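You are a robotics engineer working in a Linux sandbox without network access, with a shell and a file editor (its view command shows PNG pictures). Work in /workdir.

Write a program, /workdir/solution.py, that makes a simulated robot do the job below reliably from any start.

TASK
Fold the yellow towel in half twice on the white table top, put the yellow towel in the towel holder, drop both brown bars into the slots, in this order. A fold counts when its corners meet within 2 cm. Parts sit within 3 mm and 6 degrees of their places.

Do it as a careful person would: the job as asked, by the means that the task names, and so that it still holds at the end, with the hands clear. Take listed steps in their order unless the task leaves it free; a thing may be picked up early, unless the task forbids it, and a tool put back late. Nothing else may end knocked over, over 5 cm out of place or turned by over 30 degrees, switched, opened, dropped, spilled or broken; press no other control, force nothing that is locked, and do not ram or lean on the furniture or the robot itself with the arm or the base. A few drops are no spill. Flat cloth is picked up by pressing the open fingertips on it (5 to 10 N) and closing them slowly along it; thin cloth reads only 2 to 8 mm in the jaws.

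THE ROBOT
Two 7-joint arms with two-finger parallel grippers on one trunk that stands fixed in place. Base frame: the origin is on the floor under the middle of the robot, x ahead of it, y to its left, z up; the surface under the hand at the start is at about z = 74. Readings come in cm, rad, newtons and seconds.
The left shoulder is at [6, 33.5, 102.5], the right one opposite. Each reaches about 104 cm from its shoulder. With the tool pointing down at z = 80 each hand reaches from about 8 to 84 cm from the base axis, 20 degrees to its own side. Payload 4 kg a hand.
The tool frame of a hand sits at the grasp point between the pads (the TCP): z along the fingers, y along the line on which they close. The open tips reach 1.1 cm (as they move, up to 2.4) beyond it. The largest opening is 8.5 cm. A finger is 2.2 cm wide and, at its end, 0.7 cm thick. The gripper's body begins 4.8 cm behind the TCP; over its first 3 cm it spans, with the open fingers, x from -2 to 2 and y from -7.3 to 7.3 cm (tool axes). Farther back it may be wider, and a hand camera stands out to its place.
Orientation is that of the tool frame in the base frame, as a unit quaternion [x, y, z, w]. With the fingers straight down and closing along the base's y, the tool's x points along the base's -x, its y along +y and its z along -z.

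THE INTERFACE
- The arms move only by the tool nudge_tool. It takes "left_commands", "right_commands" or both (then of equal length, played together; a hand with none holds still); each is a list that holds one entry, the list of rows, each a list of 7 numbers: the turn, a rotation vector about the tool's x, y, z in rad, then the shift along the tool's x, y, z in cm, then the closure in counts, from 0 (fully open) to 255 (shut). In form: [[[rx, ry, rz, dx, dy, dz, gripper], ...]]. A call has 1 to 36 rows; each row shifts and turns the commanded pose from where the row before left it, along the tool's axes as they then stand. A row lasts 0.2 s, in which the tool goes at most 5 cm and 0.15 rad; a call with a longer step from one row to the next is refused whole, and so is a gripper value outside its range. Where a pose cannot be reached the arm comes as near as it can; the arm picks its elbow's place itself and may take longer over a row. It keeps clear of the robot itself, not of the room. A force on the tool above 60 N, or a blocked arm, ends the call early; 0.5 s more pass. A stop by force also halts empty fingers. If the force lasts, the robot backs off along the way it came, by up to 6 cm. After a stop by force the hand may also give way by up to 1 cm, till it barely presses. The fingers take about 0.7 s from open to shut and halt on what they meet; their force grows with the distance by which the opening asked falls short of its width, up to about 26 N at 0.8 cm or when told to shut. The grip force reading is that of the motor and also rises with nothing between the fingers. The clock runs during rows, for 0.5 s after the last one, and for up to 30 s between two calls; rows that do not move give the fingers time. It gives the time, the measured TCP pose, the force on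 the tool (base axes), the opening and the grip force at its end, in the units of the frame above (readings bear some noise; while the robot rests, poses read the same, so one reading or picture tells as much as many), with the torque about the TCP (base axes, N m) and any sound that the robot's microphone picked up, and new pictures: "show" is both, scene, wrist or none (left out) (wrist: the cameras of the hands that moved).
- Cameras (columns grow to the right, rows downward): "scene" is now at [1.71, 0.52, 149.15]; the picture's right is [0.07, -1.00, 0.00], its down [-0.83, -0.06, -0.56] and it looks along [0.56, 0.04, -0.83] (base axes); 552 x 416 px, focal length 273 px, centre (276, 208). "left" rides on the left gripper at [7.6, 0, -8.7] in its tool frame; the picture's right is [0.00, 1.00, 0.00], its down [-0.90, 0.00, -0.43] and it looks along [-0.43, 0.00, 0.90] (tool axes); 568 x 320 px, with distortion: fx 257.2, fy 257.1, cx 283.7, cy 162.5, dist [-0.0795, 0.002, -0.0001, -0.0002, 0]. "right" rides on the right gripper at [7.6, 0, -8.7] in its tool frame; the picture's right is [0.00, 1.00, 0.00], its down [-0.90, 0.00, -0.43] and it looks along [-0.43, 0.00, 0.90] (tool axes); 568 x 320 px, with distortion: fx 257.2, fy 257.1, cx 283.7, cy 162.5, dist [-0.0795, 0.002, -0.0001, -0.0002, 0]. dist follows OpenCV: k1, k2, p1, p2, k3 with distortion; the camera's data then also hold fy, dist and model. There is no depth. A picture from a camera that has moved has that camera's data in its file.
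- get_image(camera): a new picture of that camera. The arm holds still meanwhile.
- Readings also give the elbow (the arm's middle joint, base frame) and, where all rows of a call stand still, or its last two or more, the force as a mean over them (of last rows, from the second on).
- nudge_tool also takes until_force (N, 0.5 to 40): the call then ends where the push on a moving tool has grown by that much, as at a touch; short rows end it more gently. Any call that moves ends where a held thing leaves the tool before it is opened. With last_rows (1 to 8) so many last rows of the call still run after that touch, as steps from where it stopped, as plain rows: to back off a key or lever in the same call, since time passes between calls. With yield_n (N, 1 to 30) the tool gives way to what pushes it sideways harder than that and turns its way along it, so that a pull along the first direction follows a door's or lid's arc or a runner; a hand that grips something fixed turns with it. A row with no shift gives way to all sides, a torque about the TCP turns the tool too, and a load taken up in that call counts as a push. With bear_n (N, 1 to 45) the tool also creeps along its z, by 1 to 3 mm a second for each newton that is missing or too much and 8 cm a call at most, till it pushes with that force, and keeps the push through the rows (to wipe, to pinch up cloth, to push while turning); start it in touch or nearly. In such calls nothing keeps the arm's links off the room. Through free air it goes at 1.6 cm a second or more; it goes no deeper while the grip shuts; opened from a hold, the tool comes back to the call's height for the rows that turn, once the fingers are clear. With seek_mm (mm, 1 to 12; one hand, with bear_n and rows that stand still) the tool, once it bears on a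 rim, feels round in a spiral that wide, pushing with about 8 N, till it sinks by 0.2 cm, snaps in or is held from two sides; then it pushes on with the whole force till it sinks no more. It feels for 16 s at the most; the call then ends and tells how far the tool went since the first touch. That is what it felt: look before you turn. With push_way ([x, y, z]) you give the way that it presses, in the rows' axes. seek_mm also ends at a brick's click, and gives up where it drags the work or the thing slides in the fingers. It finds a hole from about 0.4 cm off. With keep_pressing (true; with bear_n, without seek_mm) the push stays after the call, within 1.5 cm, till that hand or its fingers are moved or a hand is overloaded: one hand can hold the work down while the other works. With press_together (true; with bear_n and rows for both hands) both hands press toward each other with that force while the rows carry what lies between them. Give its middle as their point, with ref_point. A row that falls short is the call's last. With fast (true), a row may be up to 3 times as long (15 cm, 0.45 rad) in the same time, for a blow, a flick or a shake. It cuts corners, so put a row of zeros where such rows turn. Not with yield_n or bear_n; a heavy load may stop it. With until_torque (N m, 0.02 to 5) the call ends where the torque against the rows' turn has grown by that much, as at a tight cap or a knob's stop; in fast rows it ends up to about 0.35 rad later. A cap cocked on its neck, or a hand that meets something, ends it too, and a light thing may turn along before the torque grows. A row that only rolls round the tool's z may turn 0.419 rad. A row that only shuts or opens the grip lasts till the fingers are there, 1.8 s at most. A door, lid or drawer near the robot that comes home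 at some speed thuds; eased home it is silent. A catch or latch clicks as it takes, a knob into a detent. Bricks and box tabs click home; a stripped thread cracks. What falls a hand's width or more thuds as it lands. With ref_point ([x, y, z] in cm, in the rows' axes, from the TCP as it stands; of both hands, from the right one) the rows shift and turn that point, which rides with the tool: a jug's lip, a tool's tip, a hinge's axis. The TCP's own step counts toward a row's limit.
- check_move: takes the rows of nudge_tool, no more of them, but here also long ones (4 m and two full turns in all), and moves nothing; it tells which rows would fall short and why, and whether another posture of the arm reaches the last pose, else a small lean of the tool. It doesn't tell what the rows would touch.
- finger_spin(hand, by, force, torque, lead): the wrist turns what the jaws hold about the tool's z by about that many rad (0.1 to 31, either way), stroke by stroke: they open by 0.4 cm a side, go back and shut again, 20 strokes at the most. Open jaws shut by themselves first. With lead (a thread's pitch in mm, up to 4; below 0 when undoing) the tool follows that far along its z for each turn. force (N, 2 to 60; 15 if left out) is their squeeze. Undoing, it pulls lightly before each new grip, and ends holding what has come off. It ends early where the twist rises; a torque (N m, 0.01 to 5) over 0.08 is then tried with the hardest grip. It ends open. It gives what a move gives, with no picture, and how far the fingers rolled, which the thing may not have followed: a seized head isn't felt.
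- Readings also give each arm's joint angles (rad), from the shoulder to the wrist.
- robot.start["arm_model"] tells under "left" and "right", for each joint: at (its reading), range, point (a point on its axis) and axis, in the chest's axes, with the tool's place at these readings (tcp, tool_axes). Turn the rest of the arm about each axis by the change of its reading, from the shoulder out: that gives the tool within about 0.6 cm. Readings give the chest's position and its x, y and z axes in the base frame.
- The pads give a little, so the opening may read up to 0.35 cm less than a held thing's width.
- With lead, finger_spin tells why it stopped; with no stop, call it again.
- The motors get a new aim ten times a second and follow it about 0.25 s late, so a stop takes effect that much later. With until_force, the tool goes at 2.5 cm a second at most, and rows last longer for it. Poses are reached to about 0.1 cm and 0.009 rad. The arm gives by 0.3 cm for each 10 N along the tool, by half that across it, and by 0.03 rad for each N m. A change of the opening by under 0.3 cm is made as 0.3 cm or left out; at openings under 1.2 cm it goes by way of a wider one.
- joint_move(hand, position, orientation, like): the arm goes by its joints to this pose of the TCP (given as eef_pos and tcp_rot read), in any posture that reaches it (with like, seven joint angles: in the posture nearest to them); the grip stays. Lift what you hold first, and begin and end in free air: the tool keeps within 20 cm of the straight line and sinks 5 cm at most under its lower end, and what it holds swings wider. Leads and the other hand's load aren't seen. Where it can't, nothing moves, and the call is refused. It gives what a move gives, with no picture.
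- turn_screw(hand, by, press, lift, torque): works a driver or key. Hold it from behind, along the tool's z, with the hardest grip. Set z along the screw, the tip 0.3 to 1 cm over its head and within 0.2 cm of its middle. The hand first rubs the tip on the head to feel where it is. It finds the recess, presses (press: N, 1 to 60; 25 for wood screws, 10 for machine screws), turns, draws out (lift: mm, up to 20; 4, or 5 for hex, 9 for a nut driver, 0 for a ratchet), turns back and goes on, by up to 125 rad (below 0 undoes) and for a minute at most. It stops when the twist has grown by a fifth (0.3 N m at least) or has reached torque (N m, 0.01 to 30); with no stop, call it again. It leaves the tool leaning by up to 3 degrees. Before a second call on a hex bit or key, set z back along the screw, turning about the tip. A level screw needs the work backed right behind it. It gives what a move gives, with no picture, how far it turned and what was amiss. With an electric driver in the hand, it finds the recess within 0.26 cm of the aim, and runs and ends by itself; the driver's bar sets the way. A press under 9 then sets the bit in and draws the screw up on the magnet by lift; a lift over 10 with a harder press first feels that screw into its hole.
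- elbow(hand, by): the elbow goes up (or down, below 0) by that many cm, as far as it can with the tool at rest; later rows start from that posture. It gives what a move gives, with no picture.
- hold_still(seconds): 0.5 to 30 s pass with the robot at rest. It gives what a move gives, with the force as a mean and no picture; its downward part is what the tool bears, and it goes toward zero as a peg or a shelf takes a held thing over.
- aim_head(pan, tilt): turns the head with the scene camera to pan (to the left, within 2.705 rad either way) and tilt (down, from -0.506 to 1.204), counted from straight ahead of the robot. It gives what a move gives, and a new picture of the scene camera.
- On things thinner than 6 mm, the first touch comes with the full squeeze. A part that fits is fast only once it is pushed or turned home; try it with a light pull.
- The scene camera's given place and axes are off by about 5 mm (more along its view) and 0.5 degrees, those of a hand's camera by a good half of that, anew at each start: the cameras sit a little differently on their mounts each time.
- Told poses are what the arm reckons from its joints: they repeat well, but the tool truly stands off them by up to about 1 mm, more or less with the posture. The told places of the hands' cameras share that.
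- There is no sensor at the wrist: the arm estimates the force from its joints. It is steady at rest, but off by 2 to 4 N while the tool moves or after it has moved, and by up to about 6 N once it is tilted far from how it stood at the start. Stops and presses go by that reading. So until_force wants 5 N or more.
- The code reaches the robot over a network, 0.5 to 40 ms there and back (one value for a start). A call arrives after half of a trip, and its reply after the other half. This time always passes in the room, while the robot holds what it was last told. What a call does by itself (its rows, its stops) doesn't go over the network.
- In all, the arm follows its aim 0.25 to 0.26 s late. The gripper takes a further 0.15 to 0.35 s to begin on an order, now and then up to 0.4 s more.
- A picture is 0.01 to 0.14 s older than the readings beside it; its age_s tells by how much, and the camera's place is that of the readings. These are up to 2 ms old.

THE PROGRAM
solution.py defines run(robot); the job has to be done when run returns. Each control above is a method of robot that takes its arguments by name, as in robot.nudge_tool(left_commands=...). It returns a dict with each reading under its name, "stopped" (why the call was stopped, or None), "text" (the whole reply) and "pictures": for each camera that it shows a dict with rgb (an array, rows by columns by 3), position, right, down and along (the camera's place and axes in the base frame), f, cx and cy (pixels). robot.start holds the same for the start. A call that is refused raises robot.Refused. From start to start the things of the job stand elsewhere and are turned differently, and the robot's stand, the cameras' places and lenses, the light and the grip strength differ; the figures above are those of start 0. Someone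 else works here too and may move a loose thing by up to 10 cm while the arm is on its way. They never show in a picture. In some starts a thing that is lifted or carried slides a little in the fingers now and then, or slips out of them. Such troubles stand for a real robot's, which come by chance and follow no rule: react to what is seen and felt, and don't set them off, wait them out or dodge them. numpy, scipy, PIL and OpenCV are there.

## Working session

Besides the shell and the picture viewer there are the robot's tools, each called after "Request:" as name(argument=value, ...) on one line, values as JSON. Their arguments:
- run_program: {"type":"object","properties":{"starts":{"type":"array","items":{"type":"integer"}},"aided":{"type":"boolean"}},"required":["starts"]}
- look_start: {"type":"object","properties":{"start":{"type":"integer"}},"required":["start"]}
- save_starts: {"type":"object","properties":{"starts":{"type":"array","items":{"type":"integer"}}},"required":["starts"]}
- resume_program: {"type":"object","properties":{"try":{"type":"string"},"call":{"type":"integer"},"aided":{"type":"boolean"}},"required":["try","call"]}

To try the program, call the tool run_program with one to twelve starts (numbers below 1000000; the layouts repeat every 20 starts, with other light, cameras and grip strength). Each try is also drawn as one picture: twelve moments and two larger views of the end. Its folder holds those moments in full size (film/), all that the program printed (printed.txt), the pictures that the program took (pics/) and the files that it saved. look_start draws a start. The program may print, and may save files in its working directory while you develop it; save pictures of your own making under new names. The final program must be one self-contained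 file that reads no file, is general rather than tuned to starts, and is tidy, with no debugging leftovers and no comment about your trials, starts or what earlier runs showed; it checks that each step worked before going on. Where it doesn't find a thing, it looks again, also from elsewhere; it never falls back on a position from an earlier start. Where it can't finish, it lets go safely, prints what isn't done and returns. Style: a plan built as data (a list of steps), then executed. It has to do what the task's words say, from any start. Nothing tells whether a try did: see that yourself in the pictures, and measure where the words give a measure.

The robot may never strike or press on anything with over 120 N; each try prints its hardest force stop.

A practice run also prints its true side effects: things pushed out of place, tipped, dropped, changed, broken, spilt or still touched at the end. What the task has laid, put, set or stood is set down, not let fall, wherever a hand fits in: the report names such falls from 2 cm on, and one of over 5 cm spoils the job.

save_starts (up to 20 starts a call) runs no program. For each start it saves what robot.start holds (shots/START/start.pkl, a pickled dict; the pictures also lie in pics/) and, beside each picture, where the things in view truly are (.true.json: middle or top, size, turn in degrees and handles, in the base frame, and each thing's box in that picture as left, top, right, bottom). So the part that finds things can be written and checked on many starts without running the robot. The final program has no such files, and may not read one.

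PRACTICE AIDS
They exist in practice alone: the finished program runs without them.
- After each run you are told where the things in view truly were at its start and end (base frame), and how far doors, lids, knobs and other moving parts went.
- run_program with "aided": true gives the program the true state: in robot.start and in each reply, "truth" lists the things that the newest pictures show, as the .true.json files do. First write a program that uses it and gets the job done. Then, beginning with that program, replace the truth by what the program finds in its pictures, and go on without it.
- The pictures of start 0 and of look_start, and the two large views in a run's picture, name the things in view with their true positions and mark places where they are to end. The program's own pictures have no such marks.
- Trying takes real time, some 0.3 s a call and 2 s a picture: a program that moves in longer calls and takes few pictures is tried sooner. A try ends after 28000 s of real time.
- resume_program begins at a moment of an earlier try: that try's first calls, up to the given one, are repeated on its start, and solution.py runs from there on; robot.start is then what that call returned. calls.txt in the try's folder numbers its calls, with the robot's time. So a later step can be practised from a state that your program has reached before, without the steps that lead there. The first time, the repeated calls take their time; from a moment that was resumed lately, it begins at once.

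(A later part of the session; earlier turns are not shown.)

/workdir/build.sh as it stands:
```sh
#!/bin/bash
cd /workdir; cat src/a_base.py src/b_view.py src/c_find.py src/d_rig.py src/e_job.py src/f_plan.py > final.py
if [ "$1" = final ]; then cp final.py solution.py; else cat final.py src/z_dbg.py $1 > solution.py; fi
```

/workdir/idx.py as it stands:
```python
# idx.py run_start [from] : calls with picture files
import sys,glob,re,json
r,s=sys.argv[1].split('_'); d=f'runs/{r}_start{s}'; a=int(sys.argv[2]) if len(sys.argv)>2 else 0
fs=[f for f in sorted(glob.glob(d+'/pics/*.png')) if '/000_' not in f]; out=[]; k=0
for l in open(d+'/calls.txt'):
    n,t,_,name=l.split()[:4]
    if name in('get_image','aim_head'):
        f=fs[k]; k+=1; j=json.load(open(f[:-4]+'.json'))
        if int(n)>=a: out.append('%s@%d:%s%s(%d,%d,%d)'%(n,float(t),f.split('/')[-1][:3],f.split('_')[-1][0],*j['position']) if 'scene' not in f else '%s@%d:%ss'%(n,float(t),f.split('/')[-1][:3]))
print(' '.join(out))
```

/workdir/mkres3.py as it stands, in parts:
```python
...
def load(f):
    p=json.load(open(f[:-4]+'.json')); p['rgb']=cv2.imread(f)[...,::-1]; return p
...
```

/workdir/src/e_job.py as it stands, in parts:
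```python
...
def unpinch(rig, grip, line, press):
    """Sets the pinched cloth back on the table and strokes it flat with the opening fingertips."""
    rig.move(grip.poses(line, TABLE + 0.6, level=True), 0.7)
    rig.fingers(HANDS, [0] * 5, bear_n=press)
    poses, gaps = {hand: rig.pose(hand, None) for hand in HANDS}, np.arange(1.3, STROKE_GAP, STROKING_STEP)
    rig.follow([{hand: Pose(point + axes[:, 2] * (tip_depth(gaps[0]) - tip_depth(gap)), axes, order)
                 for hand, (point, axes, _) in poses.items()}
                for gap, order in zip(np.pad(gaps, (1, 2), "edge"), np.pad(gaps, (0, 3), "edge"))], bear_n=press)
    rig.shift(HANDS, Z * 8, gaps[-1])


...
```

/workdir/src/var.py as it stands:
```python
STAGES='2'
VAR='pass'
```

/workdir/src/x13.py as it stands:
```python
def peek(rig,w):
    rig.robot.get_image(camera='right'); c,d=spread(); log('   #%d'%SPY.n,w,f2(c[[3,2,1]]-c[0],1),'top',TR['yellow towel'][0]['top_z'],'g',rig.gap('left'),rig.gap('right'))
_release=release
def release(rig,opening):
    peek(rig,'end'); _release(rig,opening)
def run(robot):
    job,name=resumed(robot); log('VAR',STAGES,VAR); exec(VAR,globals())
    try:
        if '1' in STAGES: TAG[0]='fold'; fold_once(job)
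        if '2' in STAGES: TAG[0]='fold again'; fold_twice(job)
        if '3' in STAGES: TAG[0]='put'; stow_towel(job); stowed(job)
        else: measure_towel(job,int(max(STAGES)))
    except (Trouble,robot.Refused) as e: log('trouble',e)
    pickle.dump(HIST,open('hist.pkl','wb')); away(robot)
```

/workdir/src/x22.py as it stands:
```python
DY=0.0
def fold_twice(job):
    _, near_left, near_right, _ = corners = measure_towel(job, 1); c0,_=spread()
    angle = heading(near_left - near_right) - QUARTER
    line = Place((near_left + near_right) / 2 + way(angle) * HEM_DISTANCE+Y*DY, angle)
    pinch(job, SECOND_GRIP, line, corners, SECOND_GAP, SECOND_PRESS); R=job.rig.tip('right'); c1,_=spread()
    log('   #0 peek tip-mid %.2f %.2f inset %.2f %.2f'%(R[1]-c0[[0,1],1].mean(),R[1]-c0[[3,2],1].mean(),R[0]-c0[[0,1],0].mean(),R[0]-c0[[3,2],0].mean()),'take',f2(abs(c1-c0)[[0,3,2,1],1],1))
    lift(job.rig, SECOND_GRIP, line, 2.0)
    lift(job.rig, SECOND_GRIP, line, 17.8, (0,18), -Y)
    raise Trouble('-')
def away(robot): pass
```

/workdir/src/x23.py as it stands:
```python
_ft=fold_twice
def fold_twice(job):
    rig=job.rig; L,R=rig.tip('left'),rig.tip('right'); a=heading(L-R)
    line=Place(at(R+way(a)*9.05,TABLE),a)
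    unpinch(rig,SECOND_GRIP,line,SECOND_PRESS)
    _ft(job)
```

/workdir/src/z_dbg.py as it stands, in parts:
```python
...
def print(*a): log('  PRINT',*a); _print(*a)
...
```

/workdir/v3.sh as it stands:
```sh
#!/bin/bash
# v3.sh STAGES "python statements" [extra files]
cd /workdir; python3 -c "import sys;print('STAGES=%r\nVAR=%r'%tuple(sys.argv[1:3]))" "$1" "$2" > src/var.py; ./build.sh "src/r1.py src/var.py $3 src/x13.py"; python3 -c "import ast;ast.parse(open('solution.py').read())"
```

Request:
resume_program(try="090_start165", call=58, aided=true)

```text
start 165: the program crashed; ended at 112 s after 0 calls; force stops 0; side effects: yellow towel is still touched; picture: runs/093_start165/film.png
truly, at the start (base frame, cm): yellow towel middle [50.0, 3.5, 74.1], its own corners [[64.6, 24.3, 74.1], [35.4, 24.3, 74.1], [35.4, -17.1, 74.1], [64.7, -17.4, 74.1]], 99% lying open; white table top top [63.5, -16.5, 74.0], turned 90.0 degrees; towel holder top [49.0, 40.5, 74.8], turned 90.0 degrees; holder bar middle [42.3, -20.3, 75.0], turned -175.0 degrees; holder bar middle [54.1, -27.3, 75.0], turned -167.0 degrees; towel holder middle [49.0, 40.5, 77.0], turned -90.0 degrees; teal mailer left inner wall middle [43.5, -38.8, 74.1], turned to 0.0 degrees (shut 90.0, open 0.0); teal mailer left wall top middle [43.5, -41.7, 74.1], turned to 0.0 degrees (shut 90.0, open 0.0); teal mailer left back ear middle [51.4, -45.4, 74.1], turned to 0.0 degrees (shut 90.0, open 0.0); teal mailer left outer wall middle [43.5, -44.7, 74.1], turned to -0.0 degrees (shut 90.0, open 0.0); teal mailer left lid wing middle [59.6, -46.6, 74.1], turned to 0.0 degrees (shut 90.0, open 0.0)
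truly, at the end (base frame, cm): yellow towel middle [49.1, 9.6, 74.4], its own corners [[38.6, 22.4, 74.2], [39.1, -3.7, 74.3], [39.5, -3.4, 74.1], [39.1, 22.5, 74.1]], 45% lying open; white table top top [63.5, -16.5, 74.0], turned 90.0 degrees; towel holder top [49.0, 40.5, 74.8], turned 90.0 degrees; holder bar middle [42.3, -20.3, 75.0], turned -175.0 degrees; holder bar middle [54.1, -27.3, 75.0], turned -167.0 degrees; towel holder middle [49.0, 40.5, 77.0], turned -90.0 degrees
truly, parts that move: teal mailer left inner wall turns from 90 (shut) to 0 (open) degrees: 0 at the start, 0 to 0 on the way, 0 at the end; teal mailer left wall top turns from 90 (shut) to 0 (open) degrees: 0 at the start, 0 to 0 on the way, 0 at the end; teal mailer left back ear turns from 90 (shut) to 0 (open) degrees: 0 at the start, 0 to 0 on the way, 0 at the end; teal mailer left outer wall turns from 90 (shut) to 0 (open) degrees: -0 at the start, -0 to -0 on the way, -0 at the end; teal mailer left lid wing turns from 90 (shut) to 0 (open) degrees: 0 at the start, 0 to 0 on the way, 0 at the end; teal mailer left front ear turns from 90 (shut) to 0 (open) degrees: -0 at the start, -0 to -0 on the way, -0 at the end; teal mailer front wall turns from 90 (shut) to 0 (open) degrees: 0 at the start, 0 to 0 on the way, 0 at the end; teal mailer back wall turns from 90 (shut) to 0 (open) degrees: -0 at the start, -0 to -0 on the way, -0 at the end
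Traceback (most recent call last):
  File "solution.py", line 1206, in run
    job,name=resumed(robot); log('VAR',STAGES,VAR); exec(VAR,globals())
             ^^^^^^^
NameError: name 'resumed' is not defined
```

Request:
resume_program(try="083_start158", call=62, aided=true)

```text
start 158: the program crashed; ended at 123 s after 0 calls; force stops 0; side effects: yellow towel is still touched; picture: runs/094_start158/film.png
truly, at the start (base frame, cm): yellow towel middle [38.2, 4.9, 74.1], its own corners [[54.9, 24.1, 74.1], [25.8, 27.1, 74.1], [21.5, -14.0, 74.1], [50.6, -17.4, 74.1]], 100% lying open; white table top top [53.5, -16.5, 74.0], turned 90.0 degrees; towel holder top [39.0, 40.5, 74.8], turned 90.0 degrees; holder bar middle [48.7, -23.0, 75.0], turned 176.0 degrees; holder bar middle [47.7, -30.1, 75.0], turned -177.0 degrees; towel holder middle [39.0, 40.5, 77.0], turned -90.0 degrees; teal mailer left inner wall middle [33.5, -38.8, 74.1], turned to 0.0 degrees (shut 90.0, open 0.0); teal mailer left lid wing middle [49.6, -46.6, 74.1], turned to 0.0 degrees (shut 90.0, open 0.0); teal mailer left back ear middle [41.4, -45.4, 74.1], turned to 0.0 degrees (shut 90.0, open 0.0); teal mailer left wall top middle [33.5, -41.8, 74.1], turned to 0.0 degrees (shut 90.0, open 0.0); teal mailer left outer wall middle [33.5, -44.7, 74.1], turned to -0.0 degrees (shut 90.0, open 0.0)
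truly, at the end (base frame, cm): yellow towel middle [45.5, 9.8, 74.4], its own corners [[35.0, 22.8, 74.3], [35.6, -3.9, 74.1], [36.6, -4.1, 74.1], [35.6, 23.1, 74.1]], 47% lying open; white table top top [53.5, -16.5, 74.0], turned 90.0 degrees; towel holder top [39.0, 40.5, 74.8], turned 90.0 degrees; holder bar middle [48.7, -23.0, 75.0], turned 176.0 degrees; holder bar middle [47.7, -30.1, 75.0], turned -177.0 degrees; towel holder middle [39.0, 40.5, 77.0], turned -90.0 degrees
truly, parts that move: teal mailer left inner wall turns from 90 (shut) to 0 (open) degrees: 0 at the start, 0 to 0 on the way, 0 at the end; teal mailer left lid wing turns from 90 (shut) to 0 (open) degrees: 0 at the start, 0 to 0 on the way, 0 at the end; teal mailer left back ear turns from 90 (shut) to 0 (open) degrees: 0 at the start, 0 to 0 on the way, 0 at the end; teal mailer left wall top turns from 90 (shut) to 0 (open) degrees: 0 at the start, 0 to 0 on the way, 0 at the end; teal mailer left outer wall turns from 90 (shut) to 0 (open) degrees: -0 at the start, -0 to -0 on the way, -0 at the end
Traceback (most recent call last):
  File "solution.py", line 1206, in run
    job,name=resumed(robot); log('VAR',STAGES,VAR); exec(VAR,globals())
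             ^^^^^^^
NameError: name 'resumed' is not defined
```

```bash
cd /workdir && for d in $(ls -d runs/* | tail -2); do echo $d; cut -c1-150 $d/log.txt; done
```

```text
runs/093_start165
runs/094_start158
```

```bash
cd /workdir && python3 mkres2.py 090_165:57 090_166:57 083_140:57 083_158:61 > src/r1.py && ./v3.sh 2 "pass" src/x23.py; grep STATES= src/r1.py | cut -c1-700
```

```text
STATES={'090_165:57': ([58.47, 9.68, 77.92, 111.8], [0.00384, 0.00175, -0.00227, 0.21, 0.17, 0.1], [49.0, 40.5], 0.03, [49.1, 9.6, 74.4]), '090_166:57': ([58.34, 5.32, 78.1, 111.8], [-0.00052, 0.00314, -0.0, -0.08, 0.03, 0.72], [49.0, 35.5], 0.12, [49.3, 5.0, 74.5]), '083_140:57': ([65.93, 4.8, 77.82, 112.3], [0.00175, 0.00401, -0.0014, -0.0, 0.05, 0.16], [59.0, 35.5], 0.09, [57.0, 4.4, 74.4]), '083_158:61': ([54.61, 9.99, 77.87, 123.3], [0.00244, -0.0, -0.00209, -0.12, 0.15, 0.25], [39.0, 40.5], -0.01, [45.5, 9.8, 74.4])}
```

Request:
resume_program(try="090_start165", call=57, aided=true)

```text
start 165: the program ran to its end; ended at 134 s after 10 calls; force stops 0; side effects: none; picture: runs/095_start165/film.png
truly, at the start (base frame, cm): yellow towel middle [50.0, 3.5, 74.1], its own corners [[64.6, 24.3, 74.1], [35.4, 24.3, 74.1], [35.4, -17.1, 74.1], [64.7, -17.4, 74.1]], 99% lying open; white table top top [63.5, -16.5, 74.0], turned 90.0 degrees; towel holder top [49.0, 40.5, 74.8], turned 90.0 degrees; holder bar middle [42.3, -20.3, 75.0], turned -175.0 degrees; holder bar middle [54.1, -27.3, 75.0], turned -167.0 degrees; towel holder middle [49.0, 40.5, 77.0], turned -90.0 degrees; teal mailer left inner wall middle [43.5, -38.8, 74.1], turned to 0.0 degrees (shut 90.0, open 0.0); teal mailer left wall top middle [43.5, -41.7, 74.1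], turned to 0.0 degrees (shut 90.0, open 0.0); teal mailer left back ear middle [51.4, -45.4, 74.1], turned to 0.0 degrees (shut 90.0, open 0.0); teal mailer left outer wall middle [43.5, -44.7, 74.1], turned to -0.0 degrees (shut 90.0, open 0.0); teal mailer left lid wing middle [59.6, -46.6, 74.1], turned to 0.0 degrees (shut 90.0, open 0.0)
truly, at the end (base frame, cm): yellow towel middle [49.1, 9.6, 74.2], its own corners [[38.9, 24.0, 74.2], [39.0, -4.9, 74.3], [39.2, -4.2, 74.1], [39.4, 23.9, 74.1]], 50% lying open; white table top top [63.5, -16.5, 74.0], turned 90.0 degrees; towel holder top [49.0, 40.5, 74.8], turned 90.0 degrees; holder bar middle [42.3, -20.3, 75.0], turned -175.0 degrees; holder bar middle [54.1, -27.3, 75.0], turned -167.0 degrees; towel holder middle [49.0, 40.5, 77.0], turned -90.0 degrees; teal mailer right front ear middle [35.6, -66.6, 74.1], turned to -0.0 degrees (shut 90.0, open 0.0); teal mailer right inner wall middle [43.5, -73.1, 74.1], turned to 0.0 degrees (shut 90.0, open 0.0)
truly, parts that move: teal mailer left inner wall turns from 90 (shut) to 0 (open) degrees: 0 at the start, 0 to 0 on the way, 0 at the end; teal mailer left wall top turns from 90 (shut) to 0 (open) degrees: 0 at the start, 0 to 0 on the way, 0 at the end; teal mailer left back ear turns from 90 (shut) to 0 (open) degrees: 0 at the start, 0 to 0 on the way, 0 at the end; teal mailer left outer wall turns from 90 (shut) to 0 (open) degrees: -0 at the start, -0 to -0 on the way, -0 at the end; teal mailer left lid wing turns from 90 (shut) to 0 (open) degrees: 0 at the start, 0 to 0 on the way, 0 at the end; teal mailer left front ear turns from 90 (shut) to 0 (open) degrees: -0 at the start, -0 to -0 on the way, -0 at the end; teal mailer front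 wall turns from 90 (shut) to 0 (open) degrees: 0 at the start, 0 to 0 on the way, 0 at the end; teal mailer back wall turns from 90 (shut) to 0 (open) degrees: -0 at the start, -0 to -0 on the way, -0 at the end
```

Request:
resume_program(try="083_start158", call=61, aided=true)

```text
start 158: the program ran to its end; ended at 146 s after 10 calls; force stops 0; side effects: none; picture: runs/096_start158/film.png
truly, at the start (base frame, cm): yellow towel middle [38.2, 4.9, 74.1], its own corners [[54.9, 24.1, 74.1], [25.8, 27.1, 74.1], [21.5, -14.0, 74.1], [50.6, -17.4, 74.1]], 100% lying open; white table top top [53.5, -16.5, 74.0], turned 90.0 degrees; towel holder top [39.0, 40.5, 74.8], turned 90.0 degrees; holder bar middle [48.7, -23.0, 75.0], turned 176.0 degrees; holder bar middle [47.7, -30.1, 75.0], turned -177.0 degrees; towel holder middle [39.0, 40.5, 77.0], turned -90.0 degrees; teal mailer left inner wall middle [33.5, -38.8, 74.1], turned to 0.0 degrees (shut 90.0, open 0.0); teal mailer left lid wing middle [49.6, -46.6, 74.1], turned to 0.0 degrees (shut 90.0, open 0.0); teal mailer left back ear middle [41.4, -45.4, 74.1], turned to 0.0 degrees (shut 90.0, open 0.0); teal mailer left wall top middle [33.5, -41.8, 74.1], turned to 0.0 degrees (shut 90.0, open 0.0); teal mailer left outer wall middle [33.5, -44.7, 74.1], turned to -0.0 degrees (shut 90.0, open 0.0)
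truly, at the end (base frame, cm): yellow towel middle [45.7, 9.8, 74.2], its own corners [[35.3, 24.2, 74.2], [36.0, -5.1, 74.2], [37.0, -4.9, 74.1], [35.9, 24.3, 74.1]], 50% lying open; teal mailer right front ear middle [25.6, -66.6, 74.1], turned to -0.0 degrees (shut 90.0, open 0.0); towel holder middle [39.0, 40.5, 77.0], turned -90.0 degrees; teal mailer right inner wall middle [33.5, -73.2, 74.1], turned to 0.0 degrees (shut 90.0, open 0.0); teal mailer right wall top middle [33.5, -70.2, 74.1], turned to 0.0 degrees (shut 90.0, open 0.0); teal mailer front wall middle [25.5, -56.0, 74.1], turned to 0.0 degrees (shut 90.0, open 0.0); teal mailer right outer wall middle [33.5, -67.2, 74.1], turned to -0.0 degrees (shut 90.0, open 0.0); filter lever middle [28.6, -101.0, 74.9], turned -120.0 degrees; sesame brittle packet middle [38.5, -83.2, 75.3], turned -2.0 degrees; teal mailer middle [33.5, -56.0, 74.1], turned -90.0 degrees
truly, parts that move: teal mailer left inner wall turns from 90 (shut) to 0 (open) degrees: 0 at the start, 0 to 0 on the way, 0 at the end; teal mailer left lid wing turns from 90 (shut) to 0 (open) degrees: 0 at the start, 0 to 0 on the way, 0 at the end; teal mailer left back ear turns from 90 (shut) to 0 (open) degrees: 0 at the start, 0 to 0 on the way, 0 at the end; teal mailer left wall top turns from 90 (shut) to 0 (open) degrees: 0 at the start, 0 to 0 on the way, 0 at the end; teal mailer left outer wall turns from 90 (shut) to 0 (open) degrees: -0 at the start, -0 to -0 on the way, -0 at the end; teal mailer right outer wall turns from 90 (shut) to 0 (open) degrees: -0 at the start, -0 to -0 on the way, -0 at the end; teal mailer right front ear turns from 90 (shut) to 0 (open) degrees: -0 at the start, -0 to -0 on the way, -0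 at the end; teal mailer right wall top turns from 90 (shut) to 0 (open) degrees: 0 at the start, 0 to 0 on the way, 0 at the end
```

```bash
cd /workdir && for d in $(ls -d runs/* | tail -2); do echo $d; cut -c1-150 $d/log.txt; done
```

```text
runs/095_start165
090_165:57
VAR 2 pass
   #4 STOP stopped in row 4 (left hand): the held thing left the tool; the commanded pose is now the measured one
trouble stopped in row 4 (left hand): the held thing left the tool; the commanded pose is now the measured one
runs/096_start158
083_158:61
VAR 2 pass
   #4 STOP stopped in row 3 (left hand): the held thing left the tool; the commanded pose is now the measured one
trouble stopped in row 3 (left hand): the held thing left the tool; the commanded pose is now the measured one
```

```bash
cd /workdir && python3 - <<'E'
import pickle,numpy as np
for d in ['095_start165','096_start158']:
    H=pickle.load(open(f'runs/{d}/hist.pkl','rb'))
    for h in H[:5]:
        r=h['r']; print(h['n'],h['name'],{k:v for k,v in h['kw'].items() if 'commands' not in k},len(h['kw'].get('left_commands',[[]])[0]),r.get('t'),r.get('left_finger_gap'),r.get('right_finger_gap'),r.get('left_eef_pos'),r.get('right_eef_pos'),r.get('left_force'),r.get('right_force'),r.get('left_grasp_force'),r.get('right_grasp_force'),r.get('stopped'))
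    print(H[2]['r']['text'][:600])
E
```

```text
1 nudge_tool {} 2 112.7 0.33 0.24 [58.45, 9.69, 77.06] [40.31, 9.38, 77.01] [1.1, -0.8, 1.4] [0.4, -0.8, -0.3] 25.8 26.0 None
2 nudge_tool {'bear_n': 10} 5 114.2 0.33 0.24 [58.5, 9.67, 76.62] [40.37, 9.43, 76.85] [-0.5, 0.5, 9.4] [-0.7, -0.3, 10.1] 26.1 25.7 None
3 nudge_tool {'bear_n': 10} 21 119.8 7.72 7.81 [58.62, 9.48, 75.32] [40.37, 9.53, 75.39] [1.4, -0.7, 11.3] [-1.0, 1.6, 9.6] 5.7 4.9 None
4 nudge_tool {} 6 120.9 7.24 7.24 [58.41, 9.65, 78.62] [40.43, 9.32, 78.77] [1.7, -0.7, -1.0] [0.6, 0.7, 0.0] 0.0 0.0 stopped in row 4 (left hand): the held thing left the tool; the commanded pose is now the measured one
t: 119.8
left_eef_pos: [58.62, 9.48, 75.32]
left_tcp_rot: [1.0, 0.008, 0.001, 0.002]
left_force: [1.4, -0.7, 11.3]
left_mean force: [1.61, -0.06, 8.99]
left_torque: [-0.07, 0.57, 0.0]
left_finger_gap: 7.72
left_grasp_force: 5.7
left_joint angles: [0.122, 1.038, -0.588, 1.337, 0.625, 0.948, -0.859]
left_elbow: [41.89, 29.29, 124.21]
right_eef_pos: [40.37, 9.53, 75.39]
right_tcp_rot: [-0.009, 1.0, 0.002, 0.004]
right_force: [-1.0, 1.6, 9.6]
right_mean force: [-1.24, 1.58, 9.74]
right_torque: [0.02, 0.0, -0.12]
right_finger_gap: 7.81
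right_grasp_force: 4.9
right_joint angles: [0.506, 1.033, -0.72
1 nudge_tool {} 2 124.2 0.28 0.24 [54.53, 10.04, 76.98] [36.5, 9.48, 76.97] [-3.4, -2.4, -0.1] [-0.5, -0.6, 0.5] 4.6 17.6 None
2 nudge_tool {'bear_n': 10} 5 125.8 0.28 0.24 [54.6, 10.01, 76.63] [36.54, 9.47, 76.61] [-4.9, -0.9, 10.2] [-1.3, -1.5, 10.2] 5.0 16.4 None
3 nudge_tool {'bear_n': 10} 21 130.9 7.4 7.16 [54.65, 9.88, 75.56] [36.49, 9.61, 75.65] [-2.9, -1.8, 10.8] [-1.6, 0.0, 11.0] 3.6 3.1 None
4 nudge_tool {} 6 131.9 7.16 7.28 [54.53, 10.0, 78.8] [36.51, 9.47, 78.8] [-1.1, -1.7, -1.2] [-0.9, -0.2, 1.2] 0.1 0.0 stopped in row 3 (left hand): the held thing left the tool; the commanded pose is now the measured one
t: 130.9
left_eef_pos: [54.65, 9.88, 75.56]
left_tcp_rot: [1.0, 0.016, -0.002, 0.004]
left_force: [-2.9, -1.8, 10.8]
left_mean force: [-2.92, -1.77, 11.54]
left_torque: [0.35, -0.27, 0.15]
left_finger_gap: 7.4
left_grasp_force: 3.6
left_joint angles: [0.117, 0.972, -0.579, 1.494, 0.627, 0.864, -0.939]
left_elbow: [40.39, 29.62, 126.5]
right_eef_pos: [36.49, 9.61, 75.65]
right_tcp_rot: [-0.015, 1.0, 0.003, -0.001]
right_force: [-1.6, 0.0, 11.0]
right_mean force: [-1.4, -0.02, 10.94]
right_torque: [0.18, -0.18, -0.05]
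right_finger_gap: 7.16
right_grasp_force: 3.1
right_joint angles: [0.513, 1.01
```

```bash
cd /workdir && sed -i 's/rig.shift(HANDS, Z \* 8, gaps\[-1\])/rig.shift(HANDS, Z * 8, OPEN)/' src/e_job.py && ./v3.sh 2 "pass" src/x23.py; python3 idx.py 090_165 44 | head -20
```

```text
44@91:056l(63,13,104) 48@93:061l(62,12,104) 51@97:064l(66,9,94) 56@110:071r(32,9,85) 58@111:073r(32,9,86) 72@133:090l(62,12,104) 76@136:095l(62,12,104) 79@139:098l(66,9,94) 84@152:104r(32,9,85) 86@153:106r(32,9,86) 100@176:122l(62,12,104) 104@178:126l(62,12,104) 107@182:130l(66,9,94) 112@191:136r(32,9,85) 114@193:138r(32,9,86) 116@195:140r(32,5,102) 126@218:152l(63,13,104) 132@234:159r(2,-70,101) 133@236:160s
```

Request:
resume_program(try="090_start165", call=57, aided=true)

```text
start 165: the program ran to its end; ended at 168 s after 27 calls; force stops 0; side effects: none; picture: runs/097_start165/film.png
truly, at the start (base frame, cm): yellow towel middle [50.0, 3.5, 74.1], its own corners [[64.6, 24.3, 74.1], [35.4, 24.3, 74.1], [35.4, -17.1, 74.1], [64.7, -17.4, 74.1]], 99% lying open; white table top top [63.5, -16.5, 74.0], turned 90.0 degrees; towel holder top [49.0, 40.5, 74.8], turned 90.0 degrees; holder bar middle [42.3, -20.3, 75.0], turned -175.0 degrees; holder bar middle [54.1, -27.3, 75.0], turned -167.0 degrees; towel holder middle [49.0, 40.5, 77.0], turned -90.0 degrees; teal mailer left inner wall middle [43.5, -38.8, 74.1], turned to 0.0 degrees (shut 90.0, open 0.0); teal mailer left wall top middle [43.5, -41.7, 74.1], turned to 0.0 degrees (shut 90.0, open 0.0); teal mailer left back ear middle [51.4, -45.4, 74.1], turned to 0.0 degrees (shut 90.0, open 0.0); teal mailer left outer wall middle [43.5, -44.7, 74.1], turned to -0.0 degrees (shut 90.0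, open 0.0); teal mailer left lid wing middle [59.6, -46.6, 74.1], turned to 0.0 degrees (shut 90.0, open 0.0)
truly, at the end (base frame, cm): yellow towel middle [49.1, 9.4, 74.2], its own corners [[38.8, 23.8, 74.3], [38.8, -4.9, 74.3], [38.9, -4.2, 74.1], [39.1, 23.6, 74.1]], 50% lying open; white table top top [63.5, -16.5, 74.0], turned 90.0 degrees; towel holder top [49.0, 40.5, 74.8], turned 90.0 degrees; holder bar middle [42.3, -20.3, 75.0], turned -175.0 degrees; holder bar middle [54.1, -27.3, 75.0], turned -167.0 degrees; towel holder middle [49.0, 40.5, 77.0], turned -90.0 degrees; teal mailer right front ear middle [35.6, -66.6, 74.1], turned to -0.0 degrees (shut 90.0, open 0.0); teal mailer right inner wall middle [43.5, -73.1, 74.1], turned to 0.0 degrees (shut 90.0, open 0.0)
truly, parts that move: teal mailer left inner wall turns from 90 (shut) to 0 (open) degrees: 0 at the start, 0 to 0 on the way, 0 at the end; teal mailer left wall top turns from 90 (shut) to 0 (open) degrees: 0 at the start, 0 to 0 on the way, 0 at the end; teal mailer left back ear turns from 90 (shut) to 0 (open) degrees: 0 at the start, 0 to 0 on the way, 0 at the end; teal mailer left outer wall turns from 90 (shut) to 0 (open) degrees: -0 at the start, -0 to -0 on the way, -0 at the end; teal mailer left lid wing turns from 90 (shut) to 0 (open) degrees: 0 at the start, 0 to 0 on the way, 0 at the end; teal mailer left front ear turns from 90 (shut) to 0 (open) degrees: -0 at the start, -0 to -0 on the way, -0 at the end; teal mailer right front ear turns from 90 (shut) to 0 (open) degrees: -0 at the start, -0 to -0 on the way, -0 at the end; teal mailer right outer wall turns from 90 (shut) to 0 (open) degrees: -0 at the start, -0 to -0 on the way, -0 at the end
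```

```bash
cd /workdir && for d in $(ls -d runs/* | tail -1); do echo $d; cut -c1-150 $d/log.txt; ls $d/pics | grep png | tr '\n' ' '; done; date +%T
```

```text
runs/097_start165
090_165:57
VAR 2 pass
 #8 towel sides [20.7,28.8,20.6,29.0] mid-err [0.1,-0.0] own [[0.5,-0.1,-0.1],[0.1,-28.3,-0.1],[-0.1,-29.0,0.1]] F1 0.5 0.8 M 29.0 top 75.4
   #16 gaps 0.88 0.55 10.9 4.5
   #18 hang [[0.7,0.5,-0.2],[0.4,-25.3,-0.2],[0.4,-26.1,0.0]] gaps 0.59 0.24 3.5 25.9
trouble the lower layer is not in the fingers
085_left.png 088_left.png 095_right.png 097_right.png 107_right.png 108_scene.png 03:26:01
```

```bash
cd /workdir && python3 - <<'E'
from PIL import Image
fs=['runs/090_start165/pics/071_right.png','runs/090_start165/pics/073_right.png','runs/097_start165/pics/085_left.png','runs/097_start165/pics/088_left.png','runs/097_start165/pics/095_right.png','runs/097_start165/pics/097_right.png']
W=Image.new('RGB',(568*2+0,320*3))
for i,f in enumerate(fs): W.paste(Image.open(f),(568*(i%2),320*(i//2)))
W=W.resize((1500,int(960*1500/1136)),Image.LANCZOS); W.save('v/a.png')
E
```

```text
(no output)
```

View /workdir/v/a.png

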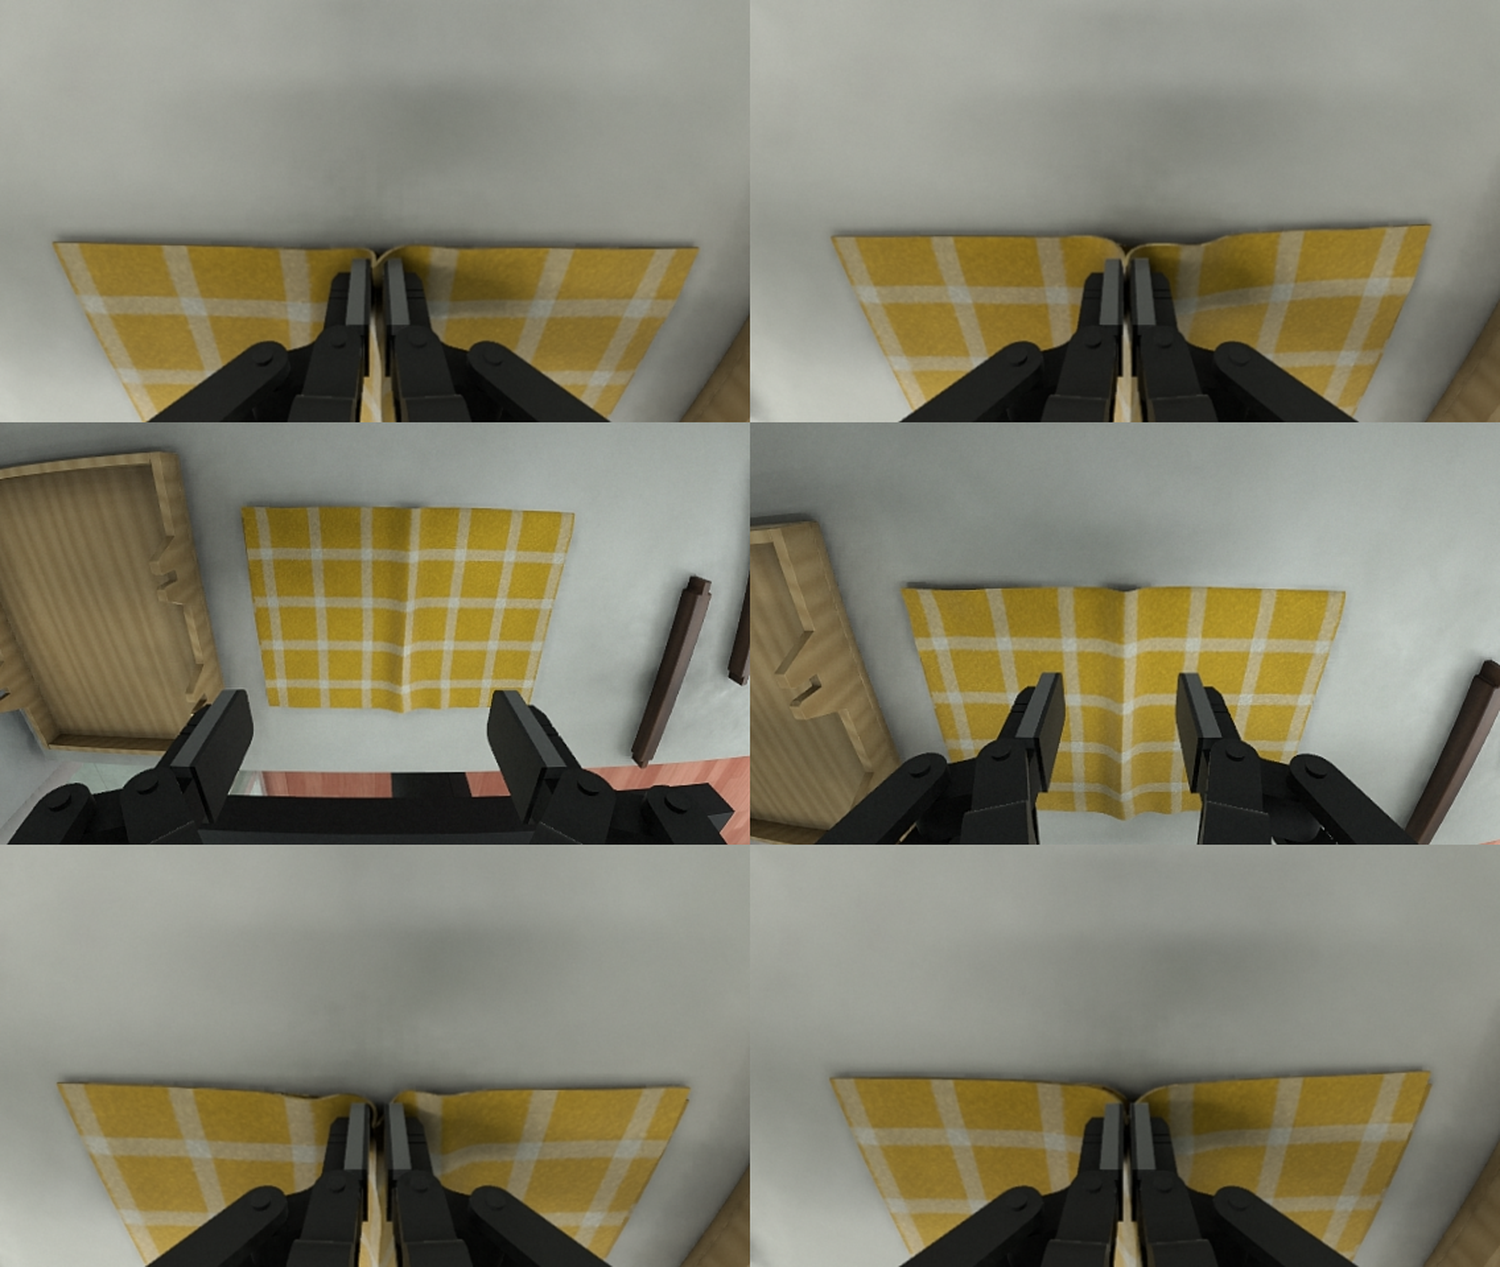

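```bash
cd /workdir && grep -h "^VAR" runs/*/log.txt | grep -i "SECOND_GAP\|SECOND_PRESS\|CLOSING" | sort | uniq -c | cut -c1-200; grep -l "SECOND_GAP" runs/*/log.txt | tr '\n' ' ' | sed 's/runs\///g; s/\/log.txt//g'; ls runs/040* | head; grep -n "SECOND_GAP\b.*=\|PINCH_GAP.*=\|SECOND_GAP," src/e_job_old.py src/e_job_wide.py src/e_job_071.py | head
```

```text
      2 VAR 2 PLY=0; SECOND_GAP=5.8; SECOND_LAY=SECOND_LAY._replace(hang=12.2,course=[(r,h-0.9*(h>12)) for r,h in SECOND_COURSE])
      2 VAR SECOND_PRESS=12; SECOND_GRIP=Grip((8.6,-7.65),(np.pi,0))
      2 VAR SECOND_PRESS=12; SECOND_GRIP=Grip((8.6,-9.55),(np.pi,0))
      2 VAR SECOND_PRESS=12; pass
      2 VAR SECOND_PRESS=7; SECOND_GRIP=Grip((8.6,-7.65),(np.pi,0))
      2 VAR SECOND_PRESS=7; SECOND_GRIP=Grip((8.6,-9.55),(np.pi,0))
      2 VAR SECOND_PRESS=7; pass
      1 VAR SPINE_INSET=7.6; SECOND_GAP=8.0; FIRST_GAP=4.7; STROKE=1.1
      1 VAR SPINE_INSET=7.6; SECOND_GAP=8.0; FIRST_GRIP=Grip((13.1,-12.4),(np.pi,-np.pi)); STROKE=1.1
      1 VAR SPINE_INSET=7.6; SECOND_GAP=8.0; FIRST_GRIP=Grip((13.1,-13.7),(np.pi,-np.pi)); STROKE=1.1
      1 VAR SPINE_INSET=7.6; SECOND_GAP=8.45; FIRST_GAP=4.7; STROKE=1.1
      1 VAR SPINE_INSET=7.6; SECOND_GAP=8.45; FIRST_GRIP=Grip((13.1,-12.4),(np.pi,-np.pi)); STROKE=1.1
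      1 VAR SPINE_INSET=7.6; SECOND_GAP=8.45; FIRST_GRIP=Grip((13.1,-13.7),(np.pi,-np.pi)); STROKE=1.1
      1 VAR SPINE_INSET=8.1; SECOND_GAP=8.0; FIRST_GAP=4.7; STROKE=1.1
      1 VAR SPINE_INSET=8.1; SECOND_GAP=8.0; FIRST_GRIP=Grip((13.1,-12.4),(np.pi,-np.pi)); STROKE=1.1
      1 VAR SPINE_INSET=8.1; SECOND_GAP=8.0; FIRST_GRIP=Grip((13.1,-13.7),(np.pi,-np.pi)); STROKE=1.1
      1 VAR SPINE_INSET=8.1; SECOND_GAP=8.45; FIRST_GAP=4.7; STROKE=1.1
      1 VAR SPINE_INSET=8.1; SECOND_GAP=8.45; FIRST_GRIP=Grip((13.1,-12.4),(np.pi,-np.pi)); STROKE=1.1
      1 VAR SPINE_INSET=8.1; SECOND_GAP=8.45; FIRST_GRIP=Grip((13.1,-13.7),(np.pi,-np.pi)); STROKE=1.1
067_start60 067_start61 067_start62 067_start63 067_start64 067_start65 067_start66 067_start67 067_start68 067_start69 067_start70 067_start71 086_start158 087_start140 calls.txt
film
film.png
hist.pkl
log.txt
pics
printed.txt
solution.py
src/e_job_old.py:115:SECOND_GAP, SECOND_SHIFT, HEM_INSET = 4.3, 0.0, 2.15
src/e_job_wide.py:106:FIRST_GAP, SECOND_GAP = 4.2, 8.0
src/e_job_071.py:113:SECOND_GAP, SECOND_PRESS, SECOND_SHIFT = 4.3, 10, 0.0
src/e_job_071.py:286:    pinch(job, SECOND_GRIP, line, corners, SECOND_GAP, SECOND_PRESS)
src/e_job_071.py:289:        unpinch(job.rig, SECOND_GRIP, line, SECOND_GAP, SECOND_PRESS)
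```

```bash
cd /workdir && sed -i "s/job,name=resumed(robot); log/job,name=resumed(robot); globals()['NAME']=name; log/" src/x13.py && python3 mkres2.py 090_165:43 090_166:43 083_140:43 083_158:47 071_96:43 > src/r1.py && ./v3.sh 2 "SECOND_GAP=3.8; DY=-0.22*NAME.startswith('090')" src/x22.py; grep -h "half again" runs/083_start140/log.txt runs/083_start158/log.txt runs/071_start96/log.txt | grep t=
```

```text
#44 t=90 fold the towel in half again
#48 t=101 fold the towel in half again
#44 t=92 fold the towel in half again
```

Request:
resume_program(try="090_start165", call=43, aided=true)

```text
start 165: the program ran to its end; ended at 114 s after 16 calls; force stops 0; side effects: yellow towel is still touched; picture: runs/098_start165/film.png
truly, at the start (base frame, cm): yellow towel middle [50.0, 3.5, 74.1], its own corners [[64.6, 24.3, 74.1], [35.4, 24.3, 74.1], [35.4, -17.1, 74.1], [64.7, -17.4, 74.1]], 99% lying open; white table top top [63.5, -16.5, 74.0], turned 90.0 degrees; towel holder top [49.0, 40.5, 74.8], turned 90.0 degrees; holder bar middle [42.3, -20.3, 75.0], turned -175.0 degrees; holder bar middle [54.1, -27.3, 75.0], turned -167.0 degrees; towel holder middle [49.0, 40.5, 77.0], turned -90.0 degrees; teal mailer left inner wall middle [43.5, -38.8, 74.1], turned to 0.0 degrees (shut 90.0, open 0.0); teal mailer left wall top middle [43.5, -41.7, 74.1], turned to 0.0 degrees (shut 90.0, open 0.0); teal mailer left back ear middle [51.4, -45.4, 74.1], turned to 0.0 degrees (shut 90.0, open 0.0); teal mailer left outer wall middle [43.5, -44.7, 74.1], turned to -0.0 degrees (shut 90.0, open 0.0); teal mailer left lid wing middle [59.6, -46.6, 74.1], turned to 0.0 degrees (shut 90.0, open 0.0)
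truly, at the end (base frame, cm): yellow towel middle [49.4, 10.0, 85.6], its own corners [[38.7, 12.3, 79.5], [39.5, 10.2, 78.3], [40.3, 10.2, 78.2], [39.8, 11.7, 78.3]], 6% lying open; white table top top [63.5, -16.5, 74.0], turned 90.0 degrees; towel holder top [49.0, 40.5, 74.8], turned 90.0 degrees; holder bar middle [42.3, -20.3, 75.0], turned -175.0 degrees; holder bar middle [54.1, -27.3, 75.0], turned -167.0 degrees; towel holder middle [49.0, 40.5, 77.0], turned -90.0 degrees
truly, parts that move: teal mailer left inner wall turns from 90 (shut) to 0 (open) degrees: 0 at the start, 0 to 0 on the way, 0 at the end; teal mailer left wall top turns from 90 (shut) to 0 (open) degrees: 0 at the start, 0 to 0 on the way, 0 at the end; teal mailer left back ear turns from 90 (shut) to 0 (open) degrees: 0 at the start, 0 to 0 on the way, 0 at the end; teal mailer left outer wall turns from 90 (shut) to 0 (open) degrees: -0 at the start, -0 to -0 on the way, -0 at the end; teal mailer left lid wing turns from 90 (shut) to 0 (open) degrees: 0 at the start, 0 to 0 on the way, 0 at the end; teal mailer left front ear turns from 90 (shut) to 0 (open) degrees: -0 at the start, -0 to -0 on the way, -0 at the end; teal mailer front wall turns from 90 (shut) to 0 (open) degrees: 0 at the start, 0 to 0 on the way, 0 at the end
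```

Request:
resume_program(try="083_start158", call=47, aided=true)

```text
start 158: the program ran to its end; ended at 129 s after 16 calls; force stops 0; side effects: yellow towel is still touched; picture: runs/099_start158/film.png
truly, at the start (base frame, cm): yellow towel middle [38.2, 4.9, 74.1], its own corners [[54.9, 24.1, 74.1], [25.8, 27.1, 74.1], [21.5, -14.0, 74.1], [50.6, -17.4, 74.1]], 100% lying open; white table top top [53.5, -16.5, 74.0], turned 90.0 degrees; towel holder top [39.0, 40.5, 74.8], turned 90.0 degrees; holder bar middle [48.7, -23.0, 75.0], turned 176.0 degrees; holder bar middle [47.7, -30.1, 75.0], turned -177.0 degrees; towel holder middle [39.0, 40.5, 77.0], turned -90.0 degrees; teal mailer left inner wall middle [33.5, -38.8, 74.1], turned to 0.0 degrees (shut 90.0, open 0.0); teal mailer left lid wing middle [49.6, -46.6, 74.1], turned to 0.0 degrees (shut 90.0, open 0.0); teal mailer left back ear middle [41.4, -45.4, 74.1], turned to 0.0 degrees (shut 90.0, open 0.0); teal mailer left wall top middle [33.5, -41.8, 74.1], turned to 0.0 degrees (shut 90.0, open 0.0); teal mailer left outer wall middle [33.5, -44.7, 74.1], turned to -0.0 degrees (shut 90.0, open 0.0)
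truly, at the end (base frame, cm): yellow towel middle [48.6, 10.2, 83.2], its own corners [[35.3, 10.6, 78.9], [35.3, 9.7, 78.5], [45.4, 3.5, 74.1], [50.6, 17.2, 74.1]], 15% lying open; white table top top [53.5, -16.5, 74.0], turned 90.0 degrees; towel holder top [39.0, 40.5, 74.8], turned 90.0 degrees; holder bar middle [48.7, -23.0, 75.0], turned 176.0 degrees; holder bar middle [47.7, -30.1, 75.0], turned -177.0 degrees; towel holder middle [39.0, 40.5, 77.0], turned -90.0 degrees
truly, parts that move: teal mailer left inner wall turns from 90 (shut) to 0 (open) degrees: 0 at the start, 0 to 0 on the way, 0 at the end; teal mailer left lid wing turns from 90 (shut) to 0 (open) degrees: 0 at the start, 0 to 0 on the way, 0 at the end; teal mailer left back ear turns from 90 (shut) to 0 (open) degrees: 0 at the start, 0 to 0 on the way, 0 at the end; teal mailer left wall top turns from 90 (shut) to 0 (open) degrees: 0 at the start, 0 to 0 on the way, 0 at the end; teal mailer left outer wall turns from 90 (shut) to 0 (open) degrees: -0 at the start, -0 to -0 on the way, -0 at the end; teal mailer left front ear turns from 90 (shut) to 0 (open) degrees: -0 at the start, -0 to -0 on the way, -0 at the end; teal mailer back wall turns from 90 (shut) to 0 (open) degrees: -0 at the start, -0 to -0 on the way, -0 at the end
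```

```bash
cd /workdir && for d in $(ls -d runs/* | tail -2); do echo $d; cut -c1-150 $d/log.txt; done
```

```text
runs/098_start165
090_165:43
VAR 2 SECOND_GAP=3.8; DY=-0.22*NAME.startswith('090')
 #4 towel sides [20.4,29.7,20.7,29.5] mid-err [-0.0,-0.1] own [[0.4,-0.1,-0.1],[0.3,-29.7,-0.1],[-0.2,-30.0,0.1]] F1 0.4 0.6 M 30.0 top 75.3
   #12 gaps 0.33 0.59 24.8 2.8
   #0 peek tip-mid -0.16 -0.26 inset 1.41 0.96 take [1.5,1.4,1.6,1.7]
   #14 hang [[0.5,0.0,-0.1],[0.7,-26.2,-0.1],[0.4,-26.5,0.1]] gaps 0.33 0.24 24.9 25.9
   #16 hang [[1.1,-0.6,-1.2],[1.6,-2.1,-1.3],[0.8,-2.1,-1.2]] gaps 0.33 0.24 24.8 25.8
trouble -
runs/099_start158
083_158:47
VAR 2 SECOND_GAP=3.8; DY=-0.22*NAME.startswith('090')
 #4 towel sides [20.4,29.4,20.3,29.7] mid-err [0.2,-0.1] own [[0.5,-0.5,-0.2],[1.5,-29.8,-0.2],[0.3,-30.0,-0.2]] F1 0.7 1.2 M 30.0 top 75.6
   #12 gaps 0.48 0.24 4.7 15.9
   #0 peek tip-mid 0.08 0.23 inset 1.42 0.57 take [1.6,0.2,0.7,1.9]
   #14 hang [[1.2,1.3,0.0],[2.1,-27.4,0.0],[0.7,-26.5,0.0]] gaps 0.2 0.24 41.9 15.5
   #16 hang [[15.2,6.6,-4.8],[10.0,-7.1,-4.8],[-0.1,-0.9,-0.4]] gaps 0.2 0.24 42.0 15.5
trouble -
```

```bash
cd /workdir && ./v3.sh 2 "SECOND_GAP=4.75; DY=-0.22*NAME.startswith('090')" src/x22.py
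```

```text
(no output)
```

Request:
resume_program(try="090_start165", call=43, aided=true)

```text
start 165: the program ran to its end; ended at 114 s after 16 calls; force stops 0; side effects: yellow towel is still touched; picture: runs/100_start165/film.png
truly, at the start (base frame, cm): yellow towel middle [50.0, 3.5, 74.1], its own corners [[64.6, 24.3, 74.1], [35.4, 24.3, 74.1], [35.4, -17.1, 74.1], [64.7, -17.4, 74.1]], 99% lying open; white table top top [63.5, -16.5, 74.0], turned 90.0 degrees; towel holder top [49.0, 40.5, 74.8], turned 90.0 degrees; holder bar middle [42.3, -20.3, 75.0], turned -175.0 degrees; holder bar middle [54.1, -27.3, 75.0], turned -167.0 degrees; towel holder middle [49.0, 40.5, 77.0], turned -90.0 degrees; teal mailer left inner wall middle [43.5, -38.8, 74.1], turned to 0.0 degrees (shut 90.0, open 0.0); teal mailer left wall top middle [43.5, -41.7, 74.1], turned to 0.0 degrees (shut 90.0, open 0.0); teal mailer left back ear middle [51.4, -45.4, 74.1], turned to 0.0 degrees (shut 90.0, open 0.0); teal mailer left outer wall middle [43.5, -44.7, 74.1], turned to -0.0 degrees (shut 90.0, open 0.0); teal mailer left lid wing middle [59.6, -46.6, 74.1], turned to 0.0 degrees (shut 90.0, open 0.0)
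truly, at the end (base frame, cm): yellow towel middle [49.3, 9.9, 85.9], its own corners [[38.3, 10.5, 79.9], [39.3, 9.0, 79.7], [40.0, 9.2, 79.4], [40.9, 10.6, 76.2]], 8% lying open; white table top top [63.5, -16.5, 74.0], turned 90.0 degrees; towel holder top [49.0, 40.5, 74.8], turned 90.0 degrees; holder bar middle [42.3, -20.3, 75.0], turned -175.0 degrees; holder bar middle [54.1, -27.3, 75.0], turned -167.0 degrees; towel holder middle [49.0, 40.5, 77.0], turned -90.0 degrees
truly, parts that move: teal mailer left inner wall turns from 90 (shut) to 0 (open) degrees: 0 at the start, 0 to 0 on the way, 0 at the end; teal mailer left wall top turns from 90 (shut) to 0 (open) degrees: 0 at the start, 0 to 0 on the way, 0 at the end; teal mailer left back ear turns from 90 (shut) to 0 (open) degrees: 0 at the start, 0 to 0 on the way, 0 at the end; teal mailer left outer wall turns from 90 (shut) to 0 (open) degrees: -0 at the start, -0 to -0 on the way, -0 at the end; teal mailer left lid wing turns from 90 (shut) to 0 (open) degrees: 0 at the start, 0 to 0 on the way, 0 at the end; teal mailer left front ear turns from 90 (shut) to 0 (open) degrees: -0 at the start, -0 to -0 on the way, -0 at the end; teal mailer front wall turns from 90 (shut) to 0 (open) degrees: 0 at the start, 0 to 0 on the way, 0 at the end
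```

Request:
resume_program(try="083_start158", call=47, aided=true)

```text
start 158: the program ran to its end; ended at 124 s after 16 calls; force stops 0; side effects: yellow towel is still touched; picture: runs/101_start158/film.png
truly, at the start (base frame, cm): yellow towel middle [38.2, 4.9, 74.1], its own corners [[54.9, 24.1, 74.1], [25.8, 27.1, 74.1], [21.5, -14.0, 74.1], [50.6, -17.4, 74.1]], 100% lying open; white table top top [53.5, -16.5, 74.0], turned 90.0 degrees; towel holder top [39.0, 40.5, 74.8], turned 90.0 degrees; holder bar middle [48.7, -23.0, 75.0], turned 176.0 degrees; holder bar middle [47.7, -30.1, 75.0], turned -177.0 degrees; towel holder middle [39.0, 40.5, 77.0], turned -90.0 degrees; teal mailer left inner wall middle [33.5, -38.8, 74.1], turned to 0.0 degrees (shut 90.0, open 0.0); teal mailer left lid wing middle [49.6, -46.6, 74.1], turned to 0.0 degrees (shut 90.0, open 0.0); teal mailer left back ear middle [41.4, -45.4, 74.1], turned to 0.0 degrees (shut 90.0, open 0.0); teal mailer left wall top middle [33.5, -41.8, 74.1], turned to 0.0 degrees (shut 90.0, open 0.0); teal mailer left outer wall middle [33.5, -44.7, 74.1], turned to -0.0 degrees (shut 90.0, open 0.0)
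truly, at the end (base frame, cm): yellow towel middle [45.4, 9.8, 85.6], its own corners [[34.9, 11.0, 79.1], [35.0, 8.4, 79.1], [36.3, 8.5, 78.5], [35.9, 9.3, 78.2]], 6% lying open; white table top top [53.5, -16.5, 74.0], turned 90.0 degrees; towel holder top [39.0, 40.5, 74.8], turned 90.0 degrees; holder bar middle [48.7, -23.0, 75.0], turned 176.0 degrees; holder bar middle [47.7, -30.1, 75.0], turned -177.0 degrees; towel holder middle [39.0, 40.5, 77.0], turned -90.0 degrees
truly, parts that move: teal mailer left inner wall turns from 90 (shut) to 0 (open) degrees: 0 at the start, 0 to 0 on the way, 0 at the end; teal mailer left lid wing turns from 90 (shut) to 0 (open) degrees: 0 at the start, 0 to 0 on the way, 0 at the end; teal mailer left back ear turns from 90 (shut) to 0 (open) degrees: 0 at the start, 0 to 0 on the way, 0 at the end; teal mailer left wall top turns from 90 (shut) to 0 (open) degrees: 0 at the start, 0 to 0 on the way, 0 at the end; teal mailer left outer wall turns from 90 (shut) to 0 (open) degrees: -0 at the start, -0 to -0 on the way, -0 at the end; teal mailer left front ear turns from 90 (shut) to 0 (open) degrees: -0 at the start, -0 to -0 on the way, -0 at the end; teal mailer back wall turns from 90 (shut) to 0 (open) degrees: -0 at the start, -0 to -0 on the way, -0 at the end
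```

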